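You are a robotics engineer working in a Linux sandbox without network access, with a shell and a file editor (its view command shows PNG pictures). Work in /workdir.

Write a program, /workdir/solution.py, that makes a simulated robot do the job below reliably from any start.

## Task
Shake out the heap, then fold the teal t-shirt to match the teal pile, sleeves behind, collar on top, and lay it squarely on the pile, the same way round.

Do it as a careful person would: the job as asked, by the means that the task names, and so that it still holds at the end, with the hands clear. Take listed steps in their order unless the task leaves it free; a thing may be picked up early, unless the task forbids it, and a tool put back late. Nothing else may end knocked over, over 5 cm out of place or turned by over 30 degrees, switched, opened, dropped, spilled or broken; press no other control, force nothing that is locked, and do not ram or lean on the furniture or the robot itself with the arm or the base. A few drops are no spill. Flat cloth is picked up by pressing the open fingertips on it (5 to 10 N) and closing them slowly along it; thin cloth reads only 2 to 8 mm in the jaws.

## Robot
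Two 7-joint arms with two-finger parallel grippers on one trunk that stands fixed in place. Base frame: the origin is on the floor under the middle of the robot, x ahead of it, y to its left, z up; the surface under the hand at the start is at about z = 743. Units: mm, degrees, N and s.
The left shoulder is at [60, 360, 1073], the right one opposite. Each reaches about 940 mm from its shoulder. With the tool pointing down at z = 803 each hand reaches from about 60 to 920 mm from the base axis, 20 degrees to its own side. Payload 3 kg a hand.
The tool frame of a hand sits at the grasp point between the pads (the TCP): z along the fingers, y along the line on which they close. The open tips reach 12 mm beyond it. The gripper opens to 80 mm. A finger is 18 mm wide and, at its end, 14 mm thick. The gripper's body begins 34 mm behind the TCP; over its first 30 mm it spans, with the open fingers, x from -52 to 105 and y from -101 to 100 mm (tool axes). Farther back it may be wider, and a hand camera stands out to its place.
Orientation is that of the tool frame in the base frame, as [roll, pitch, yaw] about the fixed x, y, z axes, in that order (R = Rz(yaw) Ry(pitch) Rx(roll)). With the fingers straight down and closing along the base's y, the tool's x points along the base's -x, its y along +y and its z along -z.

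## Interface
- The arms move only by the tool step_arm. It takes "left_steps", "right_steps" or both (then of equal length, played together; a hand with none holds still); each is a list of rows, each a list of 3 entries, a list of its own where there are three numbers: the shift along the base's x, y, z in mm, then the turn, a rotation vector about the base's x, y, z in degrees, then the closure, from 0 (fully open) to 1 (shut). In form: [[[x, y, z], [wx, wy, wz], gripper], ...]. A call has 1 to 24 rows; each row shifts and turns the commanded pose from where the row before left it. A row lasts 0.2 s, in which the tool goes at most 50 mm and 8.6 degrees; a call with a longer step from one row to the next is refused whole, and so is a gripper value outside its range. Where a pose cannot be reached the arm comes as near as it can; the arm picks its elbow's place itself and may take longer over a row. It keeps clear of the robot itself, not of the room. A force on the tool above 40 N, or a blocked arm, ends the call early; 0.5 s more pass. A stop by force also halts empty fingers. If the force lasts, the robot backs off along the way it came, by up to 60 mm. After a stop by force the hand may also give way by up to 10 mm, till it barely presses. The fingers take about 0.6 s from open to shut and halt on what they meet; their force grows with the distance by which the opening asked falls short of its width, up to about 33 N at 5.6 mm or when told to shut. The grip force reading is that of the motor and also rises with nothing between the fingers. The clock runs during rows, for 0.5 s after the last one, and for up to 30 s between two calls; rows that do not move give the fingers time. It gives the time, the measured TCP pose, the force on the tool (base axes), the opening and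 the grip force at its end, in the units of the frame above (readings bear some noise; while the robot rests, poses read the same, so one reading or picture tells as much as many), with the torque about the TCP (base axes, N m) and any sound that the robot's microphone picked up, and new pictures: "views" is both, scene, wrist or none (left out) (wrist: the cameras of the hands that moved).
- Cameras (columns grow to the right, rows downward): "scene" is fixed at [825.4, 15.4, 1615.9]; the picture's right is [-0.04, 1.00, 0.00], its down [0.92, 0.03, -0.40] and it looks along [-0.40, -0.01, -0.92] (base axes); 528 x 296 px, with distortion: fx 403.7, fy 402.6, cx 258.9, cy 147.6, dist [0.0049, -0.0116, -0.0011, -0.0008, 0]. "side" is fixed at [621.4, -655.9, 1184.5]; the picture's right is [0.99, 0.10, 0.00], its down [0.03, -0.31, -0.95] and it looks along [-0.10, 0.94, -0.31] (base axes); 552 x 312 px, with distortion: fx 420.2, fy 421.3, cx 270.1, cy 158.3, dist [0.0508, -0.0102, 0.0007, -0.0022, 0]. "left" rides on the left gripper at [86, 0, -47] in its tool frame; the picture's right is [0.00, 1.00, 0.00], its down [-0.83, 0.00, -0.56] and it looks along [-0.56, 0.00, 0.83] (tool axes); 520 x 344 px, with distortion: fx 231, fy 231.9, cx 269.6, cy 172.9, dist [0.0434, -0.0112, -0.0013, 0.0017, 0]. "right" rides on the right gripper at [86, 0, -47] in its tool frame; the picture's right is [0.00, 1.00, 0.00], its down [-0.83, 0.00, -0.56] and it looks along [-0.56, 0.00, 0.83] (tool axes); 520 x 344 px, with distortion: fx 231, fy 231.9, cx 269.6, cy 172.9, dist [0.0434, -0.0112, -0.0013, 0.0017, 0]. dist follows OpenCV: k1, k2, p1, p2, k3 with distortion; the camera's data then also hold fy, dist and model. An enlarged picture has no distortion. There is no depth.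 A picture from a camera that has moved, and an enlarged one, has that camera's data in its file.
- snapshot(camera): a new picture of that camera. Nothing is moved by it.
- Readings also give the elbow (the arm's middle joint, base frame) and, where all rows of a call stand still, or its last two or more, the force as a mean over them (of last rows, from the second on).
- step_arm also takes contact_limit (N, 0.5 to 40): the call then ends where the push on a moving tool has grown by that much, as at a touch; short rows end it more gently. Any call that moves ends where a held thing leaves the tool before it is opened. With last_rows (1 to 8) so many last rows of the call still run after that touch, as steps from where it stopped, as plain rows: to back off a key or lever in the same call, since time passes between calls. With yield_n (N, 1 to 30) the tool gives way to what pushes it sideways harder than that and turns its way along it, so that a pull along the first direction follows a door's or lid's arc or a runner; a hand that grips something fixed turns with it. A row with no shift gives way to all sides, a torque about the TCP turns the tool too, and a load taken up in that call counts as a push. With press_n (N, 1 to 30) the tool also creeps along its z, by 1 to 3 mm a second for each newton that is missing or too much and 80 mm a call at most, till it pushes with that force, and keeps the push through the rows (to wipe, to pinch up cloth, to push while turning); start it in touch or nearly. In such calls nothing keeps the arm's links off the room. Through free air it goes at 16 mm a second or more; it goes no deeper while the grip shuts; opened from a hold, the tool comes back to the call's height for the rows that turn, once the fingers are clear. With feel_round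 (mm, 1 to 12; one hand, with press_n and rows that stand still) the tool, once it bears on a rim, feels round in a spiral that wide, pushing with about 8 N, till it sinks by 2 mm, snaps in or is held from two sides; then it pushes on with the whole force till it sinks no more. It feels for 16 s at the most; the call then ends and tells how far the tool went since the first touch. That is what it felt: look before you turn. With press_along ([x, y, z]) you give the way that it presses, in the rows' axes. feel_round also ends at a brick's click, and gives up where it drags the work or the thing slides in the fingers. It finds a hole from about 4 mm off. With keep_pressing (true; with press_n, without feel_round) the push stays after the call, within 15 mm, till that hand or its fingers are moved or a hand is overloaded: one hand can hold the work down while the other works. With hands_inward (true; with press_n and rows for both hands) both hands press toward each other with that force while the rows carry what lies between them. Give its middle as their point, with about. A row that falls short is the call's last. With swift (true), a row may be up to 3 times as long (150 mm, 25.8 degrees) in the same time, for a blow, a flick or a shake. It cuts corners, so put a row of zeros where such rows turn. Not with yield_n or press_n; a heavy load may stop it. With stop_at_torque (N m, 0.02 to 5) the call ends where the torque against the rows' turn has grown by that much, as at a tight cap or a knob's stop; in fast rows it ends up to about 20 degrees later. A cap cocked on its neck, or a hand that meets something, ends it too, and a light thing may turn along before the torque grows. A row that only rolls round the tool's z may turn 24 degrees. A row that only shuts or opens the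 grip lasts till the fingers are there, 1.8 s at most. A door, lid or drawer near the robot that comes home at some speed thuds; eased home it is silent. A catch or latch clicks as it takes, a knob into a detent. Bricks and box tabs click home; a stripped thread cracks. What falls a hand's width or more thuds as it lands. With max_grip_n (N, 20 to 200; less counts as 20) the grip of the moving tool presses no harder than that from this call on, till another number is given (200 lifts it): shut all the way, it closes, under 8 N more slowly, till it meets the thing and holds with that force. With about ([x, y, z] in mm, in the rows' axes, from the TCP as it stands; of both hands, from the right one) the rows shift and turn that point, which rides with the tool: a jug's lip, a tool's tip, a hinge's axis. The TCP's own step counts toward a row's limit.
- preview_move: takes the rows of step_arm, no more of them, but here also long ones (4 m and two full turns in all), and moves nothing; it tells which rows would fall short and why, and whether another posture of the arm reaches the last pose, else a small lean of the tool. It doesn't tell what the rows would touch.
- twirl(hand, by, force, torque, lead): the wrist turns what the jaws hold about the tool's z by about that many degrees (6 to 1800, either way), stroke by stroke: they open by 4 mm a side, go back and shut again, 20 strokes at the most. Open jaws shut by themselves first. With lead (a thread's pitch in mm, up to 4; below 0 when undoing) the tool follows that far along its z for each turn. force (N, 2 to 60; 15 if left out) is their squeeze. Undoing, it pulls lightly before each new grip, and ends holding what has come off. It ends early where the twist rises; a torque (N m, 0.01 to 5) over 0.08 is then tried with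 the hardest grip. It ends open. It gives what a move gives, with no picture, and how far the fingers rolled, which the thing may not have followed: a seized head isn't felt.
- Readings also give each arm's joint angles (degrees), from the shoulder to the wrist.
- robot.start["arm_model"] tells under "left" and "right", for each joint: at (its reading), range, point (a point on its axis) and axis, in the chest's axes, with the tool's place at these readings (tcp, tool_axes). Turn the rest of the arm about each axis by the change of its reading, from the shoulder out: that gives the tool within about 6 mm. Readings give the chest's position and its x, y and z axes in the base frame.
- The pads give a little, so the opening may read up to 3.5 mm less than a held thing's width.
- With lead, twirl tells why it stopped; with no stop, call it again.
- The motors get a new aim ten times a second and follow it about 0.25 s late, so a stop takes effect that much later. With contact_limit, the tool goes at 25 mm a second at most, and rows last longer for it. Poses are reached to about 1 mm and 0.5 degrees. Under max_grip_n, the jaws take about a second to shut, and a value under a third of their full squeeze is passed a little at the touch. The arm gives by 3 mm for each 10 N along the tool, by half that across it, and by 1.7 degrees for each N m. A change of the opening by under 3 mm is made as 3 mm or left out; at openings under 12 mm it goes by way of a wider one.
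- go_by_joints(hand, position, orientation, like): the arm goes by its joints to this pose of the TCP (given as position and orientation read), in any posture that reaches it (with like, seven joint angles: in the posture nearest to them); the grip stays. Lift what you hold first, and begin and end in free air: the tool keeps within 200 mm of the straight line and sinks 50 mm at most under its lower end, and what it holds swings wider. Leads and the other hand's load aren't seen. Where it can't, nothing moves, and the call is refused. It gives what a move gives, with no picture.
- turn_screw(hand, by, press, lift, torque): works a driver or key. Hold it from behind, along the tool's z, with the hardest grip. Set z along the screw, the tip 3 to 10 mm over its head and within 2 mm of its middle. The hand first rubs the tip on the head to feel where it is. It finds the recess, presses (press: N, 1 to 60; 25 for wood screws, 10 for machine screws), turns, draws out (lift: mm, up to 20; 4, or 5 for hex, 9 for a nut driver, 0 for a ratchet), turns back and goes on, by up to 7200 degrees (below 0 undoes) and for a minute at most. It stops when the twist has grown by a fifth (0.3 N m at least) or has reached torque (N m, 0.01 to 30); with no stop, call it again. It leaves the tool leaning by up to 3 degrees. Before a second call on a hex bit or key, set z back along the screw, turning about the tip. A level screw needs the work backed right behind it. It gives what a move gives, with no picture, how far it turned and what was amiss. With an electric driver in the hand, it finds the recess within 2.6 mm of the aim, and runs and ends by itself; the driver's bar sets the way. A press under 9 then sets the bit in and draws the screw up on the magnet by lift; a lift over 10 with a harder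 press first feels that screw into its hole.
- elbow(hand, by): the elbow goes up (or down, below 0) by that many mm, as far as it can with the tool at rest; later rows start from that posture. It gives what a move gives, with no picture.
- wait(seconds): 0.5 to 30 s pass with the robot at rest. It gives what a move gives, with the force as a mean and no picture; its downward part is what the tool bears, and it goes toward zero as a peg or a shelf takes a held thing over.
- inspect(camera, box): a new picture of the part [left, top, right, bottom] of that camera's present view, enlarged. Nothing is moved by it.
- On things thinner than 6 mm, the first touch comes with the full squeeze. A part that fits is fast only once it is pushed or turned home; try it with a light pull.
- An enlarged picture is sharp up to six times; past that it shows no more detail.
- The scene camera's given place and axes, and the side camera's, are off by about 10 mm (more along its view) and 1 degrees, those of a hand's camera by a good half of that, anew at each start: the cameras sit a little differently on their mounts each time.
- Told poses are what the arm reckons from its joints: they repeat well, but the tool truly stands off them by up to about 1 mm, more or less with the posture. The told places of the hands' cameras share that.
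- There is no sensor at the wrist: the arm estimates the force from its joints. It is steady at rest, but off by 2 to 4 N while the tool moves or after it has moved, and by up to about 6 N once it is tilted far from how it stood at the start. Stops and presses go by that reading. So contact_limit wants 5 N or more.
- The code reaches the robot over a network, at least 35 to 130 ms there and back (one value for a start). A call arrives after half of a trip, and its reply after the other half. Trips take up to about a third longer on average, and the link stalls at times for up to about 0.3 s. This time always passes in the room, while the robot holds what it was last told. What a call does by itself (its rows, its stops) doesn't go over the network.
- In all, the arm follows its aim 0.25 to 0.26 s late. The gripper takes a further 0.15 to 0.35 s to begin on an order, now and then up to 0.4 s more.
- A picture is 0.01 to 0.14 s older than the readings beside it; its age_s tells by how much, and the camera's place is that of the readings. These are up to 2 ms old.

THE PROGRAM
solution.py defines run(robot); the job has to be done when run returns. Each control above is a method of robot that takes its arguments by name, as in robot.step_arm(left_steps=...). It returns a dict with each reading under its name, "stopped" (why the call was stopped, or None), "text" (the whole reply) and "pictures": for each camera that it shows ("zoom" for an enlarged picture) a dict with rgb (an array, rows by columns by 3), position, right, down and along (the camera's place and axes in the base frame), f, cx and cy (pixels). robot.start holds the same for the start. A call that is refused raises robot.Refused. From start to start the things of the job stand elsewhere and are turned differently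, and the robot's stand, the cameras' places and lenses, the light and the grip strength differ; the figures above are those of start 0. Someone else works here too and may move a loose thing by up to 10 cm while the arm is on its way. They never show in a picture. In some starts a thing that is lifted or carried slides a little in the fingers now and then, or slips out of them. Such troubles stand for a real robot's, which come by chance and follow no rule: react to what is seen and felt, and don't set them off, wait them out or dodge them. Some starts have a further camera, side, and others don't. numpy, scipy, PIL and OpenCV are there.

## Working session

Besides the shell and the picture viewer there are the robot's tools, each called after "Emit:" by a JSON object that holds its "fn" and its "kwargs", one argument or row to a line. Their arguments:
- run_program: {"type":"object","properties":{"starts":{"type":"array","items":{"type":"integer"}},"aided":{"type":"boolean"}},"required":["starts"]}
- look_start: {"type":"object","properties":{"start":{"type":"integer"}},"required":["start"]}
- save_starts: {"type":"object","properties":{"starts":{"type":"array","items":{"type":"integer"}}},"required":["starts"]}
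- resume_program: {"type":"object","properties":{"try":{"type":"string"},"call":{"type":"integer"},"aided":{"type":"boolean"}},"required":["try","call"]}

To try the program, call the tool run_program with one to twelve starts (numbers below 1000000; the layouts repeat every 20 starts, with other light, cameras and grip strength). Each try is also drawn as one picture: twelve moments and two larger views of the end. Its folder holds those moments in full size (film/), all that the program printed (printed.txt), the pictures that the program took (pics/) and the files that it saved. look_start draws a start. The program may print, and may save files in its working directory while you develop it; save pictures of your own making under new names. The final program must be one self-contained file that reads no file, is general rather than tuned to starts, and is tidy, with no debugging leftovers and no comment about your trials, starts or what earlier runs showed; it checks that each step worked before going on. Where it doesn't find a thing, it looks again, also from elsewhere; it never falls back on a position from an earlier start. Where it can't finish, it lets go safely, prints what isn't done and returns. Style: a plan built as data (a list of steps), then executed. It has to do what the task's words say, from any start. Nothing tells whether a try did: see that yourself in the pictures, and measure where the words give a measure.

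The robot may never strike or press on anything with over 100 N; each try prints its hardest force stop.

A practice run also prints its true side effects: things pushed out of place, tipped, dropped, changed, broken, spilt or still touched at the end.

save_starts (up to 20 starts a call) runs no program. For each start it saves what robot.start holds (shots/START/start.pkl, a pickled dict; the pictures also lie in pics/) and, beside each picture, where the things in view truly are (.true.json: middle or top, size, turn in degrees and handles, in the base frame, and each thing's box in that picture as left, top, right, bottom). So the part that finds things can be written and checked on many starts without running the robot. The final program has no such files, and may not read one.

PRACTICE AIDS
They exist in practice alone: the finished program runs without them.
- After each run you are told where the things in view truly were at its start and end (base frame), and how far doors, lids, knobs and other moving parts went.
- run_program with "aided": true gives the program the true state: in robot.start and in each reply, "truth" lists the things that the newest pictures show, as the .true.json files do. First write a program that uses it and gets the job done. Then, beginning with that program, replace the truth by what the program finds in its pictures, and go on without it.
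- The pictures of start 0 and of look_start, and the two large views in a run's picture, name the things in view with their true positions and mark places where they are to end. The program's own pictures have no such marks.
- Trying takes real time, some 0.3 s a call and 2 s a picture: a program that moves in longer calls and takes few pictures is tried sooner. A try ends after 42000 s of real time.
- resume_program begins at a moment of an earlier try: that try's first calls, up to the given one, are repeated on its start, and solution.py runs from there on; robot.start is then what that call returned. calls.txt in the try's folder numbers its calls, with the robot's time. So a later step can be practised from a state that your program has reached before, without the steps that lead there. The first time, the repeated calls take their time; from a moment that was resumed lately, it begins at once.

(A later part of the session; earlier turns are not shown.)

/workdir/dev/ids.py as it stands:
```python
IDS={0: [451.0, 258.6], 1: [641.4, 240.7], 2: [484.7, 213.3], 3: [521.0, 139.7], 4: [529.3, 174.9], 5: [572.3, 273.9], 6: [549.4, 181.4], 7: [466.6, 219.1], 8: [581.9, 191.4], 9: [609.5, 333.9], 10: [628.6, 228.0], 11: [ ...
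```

```bash
cd /workdir; ls; wc -l dev/*.py; cat dev/mk.sh; cat dev/core.py
```

```text
dev
log.txt
pics
runs
sheet0.py
shots
solution.py
start0
tmp
v
   110 dev/b1.py
   116 dev/b2.py
   131 dev/b3.py
    46 dev/base.py
   119 dev/c1.py
    79 dev/cal0.py
   412 dev/core.py
   354 dev/core_old.py
    33 dev/dbg.py
    15 dev/e1.py
    41 dev/e2.py
    28 dev/e3.py
     1 dev/ids.py
   173 dev/job.py
    30 dev/mock.py
   104 dev/moves.py
   496 dev/sol_b1.py
    33 dev/t1.py
    21 dev/t2.py
    34 dev/top.py
  2376 total
#!/bin/bash
# usage: mk.sh main.py [extra line]
cd /workdir; (cat dev/core.py dev/moves.py dev/job.py dev/ids.py dev/dbg.py dev/$1; echo "$2") > solution.py
import itertools
import math
from dataclasses import dataclass, replace

import cv2
import numpy as np
from scipy import ndimage
from scipy.optimize import least_squares
from scipy.spatial.distance import cdist
from scipy.spatial.transform import Rotation

HANDS = ("left", "right")
SIDE = {"left": 1.0, "right": -1.0}
TABLE_Z = 743.0
TIP = 12.0
CELL = 2.0
GRID_X = np.arange(220.0, 1060.0, CELL)
GRID_Y = np.arange(-560.0, 640.0, CELL)
GRID = np.stack(np.meshgrid(GRID_X, GRID_Y, indexing="ij"), -1)
DOWN = np.diag([-1.0, 1.0, -1.0])
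ROWS_PER_CALL = 14


def vec(*values):
    return np.array(values, float)


def unit(v):
    return np.asarray(v, float) / np.maximum(np.linalg.norm(v, axis=-1, keepdims=True), 1e-9)


def norm(v):
    return float(np.linalg.norm(v))


def heading(v):
    return math.degrees(math.atan2(v[1], v[0]))


def towards(angle):
    return vec(math.cos(math.radians(angle)), math.sin(math.radians(angle)))


def across(v):
    return vec(-v[1], v[0])


def wrap(angle, middle=0.0, period=360.0):
    return middle + (angle - middle + period / 2) % period - period / 2


def at(xy, z):
    return vec(xy[0], xy[1], z)


def cell_of(xy):
    return (np.asarray(xy) - GRID[0, 0]) / CELL


def sample(image, xy):
    cells = cell_of(xy)
    return ndimage.map_coordinates(image, [cells[..., 0], cells[..., 1]], order=1, mode="nearest")


def disc(radius):
    size = 2 * int(round(radius / CELL)) + 1
    return cv2.getStructuringElement(cv2.MORPH_ELLIPSE, (size, size))


# ---------------------------------------------------------------- arms

def tool_matrix(yaw, lean):
    tilt = Rotation.from_rotvec(np.asarray(lean, float) @ [[0, 1, 0], [-1, 0, 0]], degrees=True)
    return (tilt * Rotation.from_euler("z", yaw, degrees=True)).as_matrix() @ DOWN


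@dataclass(frozen=True)
class Pose:
    """A hand's TCP, its turn about the vertical, its body's lean (degrees, in x and y) and jaw gap."""
    p: np.ndarray
    yaw: float = 0.0
    lean: tuple = (0.0, 0.0)
    gap: float = 80.0

    def matrix(self):
        return tool_matrix(self.yaw, self.lean)

    def blend(self, other, t):
        lean = np.array(self.lean) * (1 - t) + np.array(other.lean) * t
        return Pose(self.p * (1 - t) + other.p * t, self.yaw * (1 - t) + other.yaw * t,
                    tuple(lean), self.gap * (1 - t) + other.gap * t)

    def moved(self, *shift):
        return replace(self, p=self.p + vec(*shift))


HAND_BALLS = np.array([[0, 0, -8], [-8, -64, -66], [-8, -20, -66], [-8, 20, -66], [-8, 64, -66], [78, 0, -58],
                       [0, 0, -135], [0, 0, -195], [0, 0, -250]], float)
HAND_RADII = [22, 44, 44, 44, 44, 36, 52, 58, 58]
LEFT_RADII, RIGHT_RADII = np.array(HAND_RADII + [72, 88] + [102] * 5), np.array(HAND_RADII + [76] + [82] * 6)
HAND_CORNERS = np.array([[x, y, -34] for x, y in
                         [(-52, 0), (-35, -101), (-35, 101), (35, -101), (35, 101), (105, -25), (105, 25)]], float)
ANY_LEAN = np.array([(x, y) for x in range(-56, 57, 8) for y in range(-56, 57, 8) if math.hypot(x, y) < 60], float)
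UPPER_ARM, FOREARM, FULL_STRETCH, ELBOW_ROOM = 326.6, 392.8, 700.0, 372.0


def shoulder(hand):
    return vec(60, 360 * SIDE[hand], 1073)


def tool_points(model, angles):
    """The TCP and the ends of the tool's axes at these joint angles."""
    points = np.array(model["tcp"]) + 100 * np.vstack([np.zeros(3), model["tool_axes"]])
    for axis, point, change in reversed(list(zip(model["axis"], model["point"], np.subtract(angles, model["at"])))):
        points = Rotation.from_rotvec(np.array(axis) * change, degrees=True).apply(points - point) + point
    return points


def yaw_room(hand, pose):
    """Degrees left to the last wrist joint before its stop."""
    bearing = heading((pose.p - shoulder(hand))[:2])
    return 160 - abs(pose.yaw - bearing + 45 * SIDE[hand])


def arm_shapes(hand, pose, extra_leans, floor):
    """For each extra lean: balls that cover the arm, the mm by which it overreaches or meets the room, and
    how near the shoulder and the wrist come to their singular postures."""
    matrices = tool_matrix(pose.yaw, extra_leans + pose.lean)
    axis, root = matrices[:, :, 2], shoulder(hand)
    back = pose.p - 207 * axis
    wrist = back + 88 * unit(np.cross(axis, np.cross(root - back, axis)))
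    stretch = np.linalg.norm(wrist - root, axis=1, keepdims=True)
    line, span = unit(wrist - root), np.minimum(stretch, UPPER_ARM + FOREARM - 1)
    along = (UPPER_ARM ** 2 - FOREARM ** 2 + span ** 2) / (2 * span)
    rise = np.sqrt(np.maximum(UPPER_ARM ** 2 - along ** 2, 0))
    elbow = root + along * line + rise * unit(vec(0, 0, 1) - line * line[:, 2:])
    links = [wrist + (elbow - wrist) * t for t in np.linspace(0, 1, 6)] + [(elbow + root) / 2]
    balls = np.hstack([pose.p + HAND_BALLS @ matrices.transpose(0, 2, 1), np.stack(links, 1)])
    lowest = pose.p[2] + (matrices[:, 2] @ HAND_CORNERS.T).min(1)
    trouble = np.maximum(stretch[:, 0] - FULL_STRETCH, 0) + np.maximum(floor + 10 - lowest, 0)
    ahead = unit(line[:, :2])
    pitch = [np.degrees(np.arctan2(-v[:, 2], (v[:, :2] * ahead).sum(1))) for v in (axis, wrist - elbow)]
    strain = 0.5 * np.maximum(28 - (pitch[0] - pitch[1]), 0)
    if hand == "left":
        trouble += 0.4 * np.maximum(elbow[:, 1] - ELBOW_ROOM, 0)
        strain += 0.15 * np.maximum(130 - ((elbow - root)[:, :2] * ahead).sum(1), 0)
    return balls, trouble, strain


def can_reach(hand, pose, floor):
    return arm_shapes(hand, pose, ANY_LEAN, floor)[1].min() < 2


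def leant(poses, floor, before=((0, 0), (0, 0)), choices=(ANY_LEAN, ANY_LEAN)):
    """Leans both hands till they reach and keep apart. Returns the poses, the added leans and the trouble left."""
    options = []
    for hand, last, extra in zip(HANDS, before, choices):
        balls, trouble, strain = arm_shapes(hand, poses[hand], extra, floor)
        effort = strain + ((extra ** 2).sum(1) + 0.7 * ((extra - last) ** 2).sum(1)) / 400
        order = np.argsort(trouble + effort)[:90]
        options.append((extra[order], balls[order], trouble[order], effort[order]))
    for count in (1, 90):
        (extra_l, balls_l, trouble_l, effort_l), (extra_r, balls_r, trouble_r, effort_r) = (
            [part[:count] for part in option] for option in options)
        gaps = cdist(balls_l.reshape(-1, 3), balls_r.reshape(-1, 3)).reshape(len(balls_l), len(LEFT_RADII), len(balls_r), -1)
        clearance = (gaps - LEFT_RADII[:, None, None] - RIGHT_RADII).min((1, 3))
        if clearance[0, 0] >= 20:
            break
    trouble = trouble_l[:, None] + trouble_r + np.maximum(8 - clearance, 0)
    effort = effort_l[:, None] + effort_r + 0.2 * np.maximum(20 - clearance, 0)
    i, j = np.unravel_index(np.argmin(trouble + effort), trouble.shape)
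    added = extra_l[i], extra_r[j]
    return ({hand: replace(poses[hand], lean=tuple(extra + poses[hand].lean)) for hand, extra in zip(HANDS, added)},
            added, float(trouble[i, j]))


def rows_through(start, waypoints, step, turn):
    """Poses of both hands, row by row, from start through the waypoints ({hand: Pose})."""
    rows = [start]
    for goal in waypoints:
        last, count = rows[-1], 1
        for hand in goal:
            angle = math.hypot(goal[hand].yaw - last[hand].yaw, norm(np.subtract(goal[hand].lean, last[hand].lean)))
            count = max(count, math.ceil(norm(goal[hand].p - last[hand].p) / step), math.ceil(angle / turn))
        rows += [{hand: last[hand].blend(goal.get(hand, last[hand]), (i + 1) / count) for hand in HANDS}
                 for i in range(count)]
    return rows[1:]


def cleared(rows, floor):
    """The rows with the leans that they need, and the worst trouble that is left in them."""
    path, added, worst = [], np.zeros((2, 2)), 0.0
    for poses in rows:
        poses, added, trouble = leant(poses, floor, added)
        path.append(poses)
        worst = max(worst, trouble + sum(max(-yaw_room(hand, poses[hand]), 0) for hand in HANDS))
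    return path, worst


class Arms:
    """Plays waypoints, each {hand: Pose}, as rows of step_arm."""

    def __init__(self, robot):
        self.robot = robot
        self.reply = robot.start
        self.pose = {hand: self.measured(hand, 0.0, self.opening(hand)) for hand in HANDS}

    def opening(self, hand):
        return float(self.reply[hand + "_opening"])

    def force(self, hand):
        return np.array(self.reply[hand + "_force"], float)

    def measured(self, hand, near_yaw, gap):
        matrix = Rotation.from_euler("xyz", self.reply[hand + "_orientation"], degrees=True).as_matrix()
        up = -matrix[:, 2]
        lean = unit(up[:2]) * math.degrees(math.acos(min(up[2], 1.0)))
        turn = DOWN @ tool_matrix(0.0, lean).T @ matrix @ DOWN
        return Pose(np.array(self.reply[hand + "_position"], float), wrap(heading(turn[:2, 0]), near_yaw),
                    tuple(lean), gap)

    def go(self, *waypoints, step=48.0, floor=TABLE_Z, exact=False, **options):
        """Moves through the waypoints, leaning the hands where needed. Returns why it was stopped, or None."""
        most, most_turn = (149.0, 25.0) if options.get("swift") else (49.5, 8.3)
        path = rows_through(self.pose, waypoints, step, 0.8 * most_turn)
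        if not exact:
            path = rows_through(self.pose, cleared(path, floor)[0], most, most_turn)
        hands = [hand for hand in HANDS if not exact or any(hand in point for point in waypoints)]
        shortfalls = 0
        while path:
            rows = path[:math.ceil(len(path) / math.ceil(len(path) / ROWS_PER_CALL))]
            if not exact and rows[-1]["left"].p[1] > max(self.pose["left"].p[1] + 40, 130):
                _, tilt, twist = self.reply["left_joint angles"][:3]
                self.untwist("left", 12 if tilt * twist > 0 else 45)
            stopped = self.play(hands, rows, options)
            if stopped:
                return stopped
            away = [max(norm(self.pose[hand].p - row[hand].p) for hand in hands) for row in rows]
            done = len(rows) if away[-1] < 15 or "press_n" in options else int(np.argmin(away)) + 1
            shortfalls += done < len(rows)
            if shortfalls > 3:
                return "the arms fall short"
            path = rows_through(self.pose, path[done:], most, most_turn)
        return None

    def untwist(self, hand, allowed):
        """Takes the twist out of an upper arm, so that its elbow stands upright; the hand ends where it is."""
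        angles, model = np.array(self.reply[hand + "_joint angles"]), self.robot.start["arm_model"][hand]
        if abs(angles[2]) <= allowed and abs(angles[4]) < 110 and angles[5] > 5:
            return
        bearing, goal = heading(self.pose[hand].p - shoulder(hand)), tool_points(model, angles)
        guess = [-SIDE[hand] * bearing, 20, 0, 100, 0, 80, SIDE[hand] * (self.pose[hand].yaw - bearing)]
        like = least_squares(lambda q: np.r_[(tool_points(model, q) - goal).ravel(), q[2]], guess).x
        try:
            self.reply = self.robot.go_by_joints(hand=hand, position=self.reply[hand + "_position"],
                                                 orientation=self.reply[hand + "_orientation"], like=like.tolist())
        except self.robot.Refused as e:
            log('      X refused', e)

    def play(self, hands, path, options):
        steps = {}
        for hand in hands:
            poses = [self.pose[hand]] + [row[hand] for row in path]
            steps[hand + "_steps"] = [
                [(b.p - a.p).round(3).tolist(),
                 Rotation.from_matrix(b.matrix() @ a.matrix().T).as_rotvec(degrees=True).round(4).tolist(),
                 float(np.clip(1 - b.gap / 80, 0, 1))] for a, b in zip(poses, poses[1:])]
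        self.reply = self.robot.step_arm(**steps, **options)
        stopped = self.reply["stopped"]
        for hand in hands:
            told = path[-1][hand]
            found = self.measured(hand, (told.yaw + self.pose[hand].yaw) / 2, told.gap)
            astray = stopped or "press_n" in options or norm(found.p - told.p) > 4
            self.pose[hand] = found if astray else told.blend(found, 0.4)
        return stopped


# ---------------------------------------------------------------- cameras

class View:
    """One picture of a hand camera, with the camera's corrected place."""

    def __init__(self, picture, hand, mount):
        self.rgb, self.hand = picture["rgb"], hand
        self.told_place = np.array(picture["position"], float)
        axes = np.array([picture["right"], picture["down"], picture["along"]], float).T
        self.told_axes = Rotation.from_matrix(axes).as_matrix()
        self.lens = np.array([[picture["f"], 0, picture["cx"]],
                              [0, picture.get("fy", picture["f"]), picture["cy"]], [0, 0, 1]], float)
        self.dist = np.array(picture.get("dist", np.zeros(5)), float)
        self.remount(mount)

    def remount(self, mount):
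        self.place = self.told_place + self.told_axes @ mount[:3]
        self.axes = self.told_axes @ Rotation.from_rotvec(mount[3:], degrees=True).as_matrix()

    def project(self, points):
        local = (points - self.place) @ self.axes
        x, y = np.moveaxis(local[..., :2] / np.maximum(local[..., 2:], 1e-3), -1, 0)
        k1, k2, p1, p2, k3 = self.dist
        r = np.minimum(x * x + y * y, 3.0)
        gain = 1 + r * (k1 + r * (k2 + r * k3))
        u = x * gain + 2 * p1 * x * y + p2 * (r + 2 * x * x)
        v = y * gain + 2 * p2 * x * y + p1 * (r + 2 * y * y)
        return np.stack([u * self.lens[0, 0] + self.lens[0, 2], v * self.lens[1, 1] + self.lens[1, 2]], -1)

    def directions(self, pixels):
        flat = cv2.undistortPoints(np.asarray(pixels, float).reshape(-1, 1, 2), self.lens, self.dist).reshape(-1, 2)
        rays = np.c_[flat, np.ones(len(flat))]
        return rays / np.linalg.norm(rays, axis=1, keepdims=True)

    def unhidden(self):
        """The part of the picture that the hand's own open fingers leave free."""
        rows, columns = np.indices(self.rgb.shape[:2])
        x, y = (columns - self.lens[0, 2]) / self.lens[0, 0], (rows - self.lens[1, 2]) / self.lens[1, 1]
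        return ~((y > 0.24) & (abs(x) > 0.27) & (abs(x) < 0.72 + 1.2 * (y - 0.24)))

    def from_above(self, image, z, outside=0):
        pixels = self.project(np.dstack([GRID, np.full(GRID.shape[:2], z)])).astype(np.float32)
        return cv2.remap(image, pixels[..., 0], pixels[..., 1], cv2.INTER_LINEAR, borderValue=outside)

    def tealness(self):
        rgb = self.rgb.astype(np.float32)
        return (rgb[..., 1] - rgb[..., 0]) / (rgb[..., 1] + rgb[..., 0] + 20)


def fit_mounts(views):
    """How each camera sits on its hand: rays to the same feature have to meet."""
    sift = cv2.SIFT_create(1200, contrastThreshold=0.015)
    features = []
    for view in views:
        points, looks = sift.detectAndCompute(cv2.cvtColor(view.rgb, cv2.COLOR_RGB2GRAY), view.unhidden().astype(np.uint8))
        if len(points) > 10:
            features.append((view, view.directions([point.pt for point in points]), looks))
    pairs = []
    for (a, rays_a, looks_a), (b, rays_b, looks_b) in itertools.combinations(features, 2):
        good = [m for m, n in cv2.BFMatcher().knnMatch(looks_a, looks_b, k=2) if m.distance < 0.75 * n.distance]
        if len(good) > 3:
            pairs.append((a, b, rays_a[[m.queryIdx for m in good]], rays_b[[m.trainIdx for m in good]]))

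    def meetings(mounts):
        for view in views:
            view.remount(mounts.reshape(2, 6)[HANDS.index(view.hand)])
        gaps, heights = [], []
        for a, b, rays_a, rays_b in pairs:
            rays_a, rays_b, base = rays_a @ a.axes.T, rays_b @ b.axes.T, b.place - a.place
            normal = np.cross(rays_a, rays_b)
            size = np.linalg.norm(normal, axis=1) + 1e-9
            gaps.append(normal @ base / size)
            heights.append(a.place[2] + rays_a[:, 2] * (np.cross(base, rays_b) * normal).sum(1) / size ** 2)
        return np.concatenate(gaps), np.concatenate(heights)

    mounts, spread = np.zeros(12), np.tile([5, 5, 8, 0.5, 0.5, 0.5], 2)
    for gate in (20, 6, 3) if pairs else ():
        gaps, heights = meetings(mounts)
        keep = (abs(gaps) < gate) & (abs(heights - TABLE_Z - 40) < 110)
        mounts = least_squares(lambda m: np.r_[meetings(m)[0][keep], m / spread], mounts, loss="soft_l1").x
    for view in views:
        view.remount(mounts.reshape(2, 6)[HANDS.index(view.hand)])
    return dict(zip(HANDS, mounts.reshape(2, 6)))


def teal_map(views, z):
    """Cells of the plane at height z that every camera which sees them finds covered with teal cloth."""
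    seen = np.zeros(GRID.shape[:2], bool)
    covered = np.ones(GRID.shape[:2], bool)
    for view in views:
        teal = view.tealness()
        inside = ndimage.binary_fill_holes(teal > 0.08)
        teal = np.where(inside, np.maximum(teal, 0.12), teal).astype(np.float32)
        free = view.from_above(view.unhidden().astype(np.float32), z) > 0.99
        covered &= ~free | (view.from_above(teal, z) > 0.08)
        seen |= free
    return cv2.morphologyEx((covered & seen).astype(np.uint8), cv2.MORPH_OPEN, disc(2)).astype(bool)


def blobs(mask, least_area=4000):
    labels, count = ndimage.label(mask)
    found = [ndimage.binary_fill_holes(labels == i) for i in range(1, count + 1)
             if (labels == i).sum() * CELL ** 2 > least_area]
    return sorted(found, key=np.sum, reverse=True)


def outline(mask):
    contours, _ = cv2.findContours(mask.astype(np.uint8), cv2.RETR_EXTERNAL, cv2.CHAIN_APPROX_NONE)
    cells = max(contours, key=len)[:, 0]
    return GRID[cells[:, 1], cells[:, 0]]


@dataclass
class Tip:
    """A corner of an outline: where it is, which way it points, and the share of cloth round it."""
    xy: np.ndarray
    out: np.ndarray
    filled: float


def tips_of(mask, radius=26.0):
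    kernel = disc(radius).astype(np.float32)
    kernel /= kernel.sum()
    image = mask.astype(np.float32)
    edge = outline(mask)
    share = cv2.filter2D(image, -1, kernel)
    filled = sample(share, edge)
    middle = np.stack([sample(cv2.filter2D(image * GRID[..., i].astype(np.float32), -1, kernel), edge)
                       for i in range(2)], -1) / filled[:, None]
    sharpest = ndimage.minimum_filter1d(filled, 25, mode="wrap")
    found = []
    for i in np.flatnonzero((filled <= sharpest) & (filled < 0.45)):
        if all(norm(edge[i] - tip.xy) > 15 for tip in found):
            found.append(Tip(edge[i], unit(edge[i] - middle[i]), float(filled[i])))
    return found
```

```bash
cd /workdir; cat dev/moves.py; cat dev/job.py
```

```text
# ---------------------------------------------------------------- two-handed moves

@dataclass(frozen=True)
class Grip:
    """A pinch: its place, the heading of the cloth's edge from it, the line of closing, and the lean along that."""
    xy: np.ndarray
    out: float
    closing: float
    gap: float = 34.0
    tilt: float = 0.0
    base: float = TABLE_Z

    def pose(self, half_turns):
        tilt = math.radians(abs(self.tilt))
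        z = self.base + TIP * math.cos(tilt) + (self.gap / 2 + 14) * math.sin(tilt)
        lean = towards(self.closing) * self.tilt
        return Pose(at(self.xy + unit(lean) * TIP * math.sin(tilt), z + 7), wrap(self.closing - 90) + 180 * half_turns,
                    tuple(lean), self.gap)


@dataclass(frozen=True)
class Hold:
    """Both hands on one cloth: the point between them, the heading from the right one to the left, their distance."""
    middle: np.ndarray
    line: float
    span: float
    twists: dict

    @classmethod
    def of(cls, poses):
        left, right = (poses[hand].p for hand in HANDS)
        line = wrap(heading(left - right), 90)
        return cls((left + right) / 2, line, norm((left - right)[:2]), {hand: poses[hand].yaw - line for hand in HANDS})

    def poses(self, lean=(0.0, 0.0)):
        return {hand: Pose(self.middle + at(SIDE[hand] * self.span / 2 * towards(self.line), 0),
                           self.line + self.twists[hand], tuple(lean), 0.0) for hand in HANDS}

    def to(self, xy, z, **changes):
        return replace(self, middle=at(xy, z), **changes)

    def way_to(self, goal):
        """Waypoints on which the hands keep their distance while the line between them turns."""
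        count = 1 + int(abs(goal.line - self.line) // 20)
        return [Hold(self.middle + (goal.middle - self.middle) * t, self.line + (goal.line - self.line) * t,
                     self.span + (goal.span - self.span) * t,
                     {hand: self.twists[hand] * (1 - t) + goal.twists[hand] * t for hand in HANDS}).poses()
                for t in np.arange(1, count + 1) / count]


def choose_pinch(grips, route):
    """Which hand takes which grip, and which way round, so that the route after it can be followed."""
    plans = []
    for order in itertools.permutations(list(grips) + [None] * (2 - len(grips))):
        taken = {hand: grip for hand, grip in zip(HANDS, order) if grip}
        for half_turns in itertools.product((-1, 0, 1), repeat=len(taken)):
            pinch = {hand: taken[hand].pose(turns) for hand, turns in zip(taken, half_turns)}
            waypoints = route(pinch, taken)
            if min(yaw_room(hand, point[hand]) for point in [pinch] + waypoints for hand in point) < 0:
                continue
            sideways = [np.outer(np.arange(-24, 25, 4), towards(grip.closing + 90 if grip else 0)) for grip in order]
            start, _, trouble = leant({**PARKED, **pinch}, max(grip.base for grip in grips), choices=sideways)
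            path, worst = cleared(rows_through(start, waypoints, 130, 45), TABLE_Z)
            leans = np.mean([norm(poses[hand].lean) for poses in [start] + path for hand in HANDS])
            turning = sum(abs(pinch[hand].yaw) for hand in pinch)
            plans.append((max(trouble, worst), 0.1 * leans + 0.003 * turning, {hand: start[hand] for hand in taken}, taken))
    if not plans:
        return math.inf, None, None
    trouble, _, pinch, taken = min(plans, key=lambda plan: plan[0] + plan[1])
    return trouble, pinch, taken


PARKED = {hand: Pose(vec(600, 300 * SIDE[hand], 1130), 0, (24, 0)) for hand in HANDS}


def hanging(pinch, taken, xy, z, line):
    """The hold in which the cloth hangs with both pinched tips pointing outward."""
    hold = Hold.of(pinch)
    twists = {hand: hold.twists[hand] + wrap(hold.line + 90 - 90 * SIDE[hand] - taken[hand].out) for hand in HANDS}
    return hold.to(xy, z, line=line, twists=twists)


def laying(hold, start, end):
    """Waypoints that lower hanging cloth onto the table while they draw it from start to end."""
    way = unit(end - start)
    slack = hold.span * 0.95
    return [hold.to(start, 1185).poses(), hold.to(end - 35 * way, TABLE_Z + 50, span=slack).poses(),
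            hold.to(end, TABLE_Z + 27, span=slack).poses()]


def folding(pinch, targets, top, arch=0.7, lean=20.0):
    """Waypoints that carry each pinched point over in an arch to its target."""
    waypoints = []
    for t in (0.12, 0.3, 0.5, 0.7, 0.88, 1.0):
        waypoints.append({})
        for hand, pose in pinch.items():
            way = targets[hand] - pose.p[:2]
            rise = arch * norm(way) / 2 * math.sin(math.pi * t) ** 0.8
            z = pose.p[2] + (top - pose.p[2]) * t ** 0.5 + rise
            waypoints[-1][hand] = Pose(at(pose.p[:2] + way * t, z), pose.yaw,
                                       tuple(np.array(pose.lean) * (1 - t) + unit(way) * lean * t), 0.0)
    return waypoints


# ---------------------------------------------------------------- what the pictures show

@dataclass(frozen=True)
class Box:
    """A rectangle on the table; `along` points to the collar's end."""
    middle: np.ndarray
    along: np.ndarray
    length: float
    width: float

    @classmethod
    def round(cls, mask, rough_along=(1.0, 0.0)):
        middle, size, angle = cv2.minAreaRect(outline(mask).astype(np.float32))
        quarter = int(np.argmax([towards(angle + 90 * i) @ rough_along for i in range(4)]))
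        return cls(vec(*middle), towards(angle + 90 * quarter), size[quarter % 2] + CELL, size[1 - quarter % 2] + CELL)

    def point(self, ahead, aside):
        return self.middle + ahead * self.along + aside * across(self.along)

    def local(self, xy):
        return (xy - self.middle) @ self.along, (xy - self.middle) @ across(self.along)

    def covers(self, xy, margin=0.0):
        ahead, aside = self.local(xy)
        return (abs(ahead) < self.length / 2 + margin) & (abs(aside) < self.width / 2 + margin)


def closed(mask, radius):
    return cv2.morphologyEx(mask.astype(np.uint8), cv2.MORPH_CLOSE, disc(radius)).astype(bool)


def yellow_map(views, z):
    found = np.zeros(GRID.shape[:2], bool)
    for view in views:
        rgb = view.rgb.astype(np.float32)
        warm = rgb[..., :2].min(-1)
        found |= view.from_above((warm - rgb[..., 2]) / (warm + rgb[..., 2] + 20) * view.unhidden(), z) > 0.37
    return cv2.morphologyEx(found.astype(np.uint8), cv2.MORPH_OPEN, disc(4)).astype(bool)


def find_pile(views):
    """The teal thing with a flower that fills its rectangle best. The flower lies at the end opposite the collar."""
    yellow, found = yellow_map(views, PILE_Z - 12), []
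    for blob in blobs(closed(teal_map(views, PILE_Z - 12), 12), 15000):
        flower = yellow & Box.round(blob).covers(GRID)
        if flower.sum() > 150:
            box = Box.round(blob, Box.round(blob).middle - GRID[flower].mean(0))
            hull = cv2.convexHull(outline(blob).astype(np.float32))
            found.append((cv2.contourArea(hull) / (box.length * box.width), box))
    return max(found, key=lambda entry: entry[0])[1] if found else None


PILE_Z = 782.0
SURVEY = [{"left": Pose(vec(590, 150, 1190), 0, (20, 0)), "right": Pose(vec(590, -290, 1190), 0, (20, 0))},
          {"left": Pose(vec(600, 300, 1060), -75, (0, -28)), "right": Pose(vec(600, -280, 1060), 75, (0, 28))},
          {"left": Pose(vec(520, 200, 1020), -20, (-15, 5)), "right": Pose(vec(520, -200, 1020), 20, (-15, -5))}]
LOOKS = [{"left": Pose(vec(570, 60, 1170), 0, (28, 0)), "right": Pose(vec(570, -240, 1170), 0, (28, 0))},
         {"left": Pose(vec(700, 60, 1120), 0, (16, 0)), "right": Pose(vec(700, -240, 1120), 0, (16, 0))}]


class Trouble(Exception):
    pass


class Job:
    def __init__(self, robot):
        self.robot, self.arms = robot, Arms(robot)
        self.mounts = {hand: np.zeros(6) for hand in HANDS}
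        self.pile, self.let_go_at = None, []

    def views_from(self, *places):
        views = []
        for poses in places:
            self.arms.go(poses, step=100, swift=True)
            for hand in HANDS if poses is LOOKS[0] else ():
                self.arms.untwist(hand, 20)
            views += [View(self.robot.snapshot(camera=hand)["pictures"][hand], hand, self.mounts[hand]) for hand in poses]
        return views

    def shirt_in(self, views):
        found = blobs(closed(teal_map(views, TABLE_Z + 3) & ~self.pile.covers(GRID, 22), 8))
        if not found:
            raise Trouble("the shirt is not in view")
        return found[0]

    def survey(self):
        views = self.views_from(*SURVEY)
        self.mounts = fit_mounts(views)
        self.pile = find_pile(views)
        return views

    def look_at_pile(self):
        views = self.views_from({"left": Pose(at(self.pile.middle + (45, 0), 1040), 0, (28, 0)), "right": PARKED["right"]})
        return views[:1]

    def pinch(self, grips, route, press=7):
        trouble, pinch, taken = choose_pinch(grips, route)
        log("trouble",trouble)
        if trouble > 70:
            raise Trouble("the hands cannot get there")
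        arms = self.arms
        idle = {hand: PARKED[hand] for hand in HANDS if hand not in pinch}
        arms.go({**idle, **{hand: replace(pose, p=at(pose.p, 960)) for hand, pose in pinch.items()}}, step=100, swift=True)
        for hand in pinch:
            arms.untwist(hand, 30)
        arms.go({hand: pose.moved(0, 0, 20) for hand, pose in pinch.items()}, pinch, exact=True)
        if any(norm(arms.pose[hand].p - pinch[hand].p) > 12 for hand in pinch):
            arms.go({hand: arms.pose[hand].moved(0, 0, 100) for hand in pinch}, exact=True)
            raise Trouble("the hands did not get to the cloth")
        still = {hand: replace(arms.pose[hand], gap=arms.opening(hand)) for hand in pinch}
        arms.pose.update(still)
        arms.go(still, still, {hand: replace(pose, gap=0.0) for hand, pose in still.items()},
                exact=True, press_n=press, max_grip_n=GRIP_N)
        return {hand: arms.pose[hand] for hand in pinch}, taken

    def carry(self, waypoints, step=90, **options):
        stopped = self.arms.go(*waypoints, step=step, swift=True, **options)
        if stopped or any(self.arms.opening(hand) < 0.8 for hand in waypoints[-1]):
            raise Trouble("the cloth is not held: %s" % stopped)

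    def let_go(self, gap=34.0, back=(0.0, 0.0)):
        arms = self.arms
        opened = {hand: replace(pose, gap=gap) for hand, pose in arms.pose.items() if pose.gap < 1}
        if opened:
            self.let_go_at = [pose.p[:2] for pose in opened.values()]
            arms.go(opened, {hand: pose.moved(*back, 30) for hand, pose in opened.items()},
                    {hand: pose.moved(*back, 125) for hand, pose in opened.items()}, exact=True)

    def stretch(self, hold, widest):
        """Widens the hold till the cloth is taut."""
        arms = self.arms
        while hold.span < widest:
            wider = replace(hold, span=min(hold.span + 120, widest)).poses()
            stopped = arms.go({hand: replace(arms.pose[hand], p=wider[hand].p) for hand in HANDS},
                              step=10, exact=True, contact_limit=5)
            hold = replace(hold, span=Hold.of(arms.pose).span)
            if stopped or (arms.force("right") - arms.force("left"))[:2] @ towards(hold.line) > 7 or hold.span > widest - 5:
                break
        return replace(hold, span=hold.span - 12)

    def spread(self, tips, line_for, way_for, widest, lay_step=48, inset=21.0):
        """Lifts the shirt by two tips, shakes it and lays it down, drawing it from start to end."""
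        grips = [Grip(tip.xy - inset * tip.out, heading(tip.out), heading(tip.out) + 90, 34.0, 0.0, base_at(tip.xy)) for tip in tips]
        middle = vec(570, -70)

        def lift(pinch, taken):
            low = Hold.of(pinch)
            high = hanging(pinch, taken, middle, 1200, line_for(low, taken))
            return low.to(low.middle, TABLE_Z + 90), high

        def route(pinch, taken):
            low, high = lift(pinch, taken)
            return [low.poses()] + low.way_to(high) + laying(replace(high, span=max(high.span, 0.75 * widest)), *way_for(high))

        low, high = lift(*self.pinch(grips, route))
        high = replace(high, span=high.span + (40 if widest > 400 else -20))
        self.carry([low.poses()] + low.way_to(high), step=110)
        high = self.stretch(high, widest)
        self.span = high.span
        up, down = high.to(middle, 1250).poses(), high.to(middle, 1150).poses()
        lay = laying(high, *way_for(high))
        self.carry([up, down, down, up, up, down, down, up, lay[0]], step=110)
        self.carry(lay[1:], step=lay_step)
        self.let_go()


def base_at(xy):
    return TABLE_Z if xy[0] > 490 else TABLE_Z - 3


GRIP_N = 20
```

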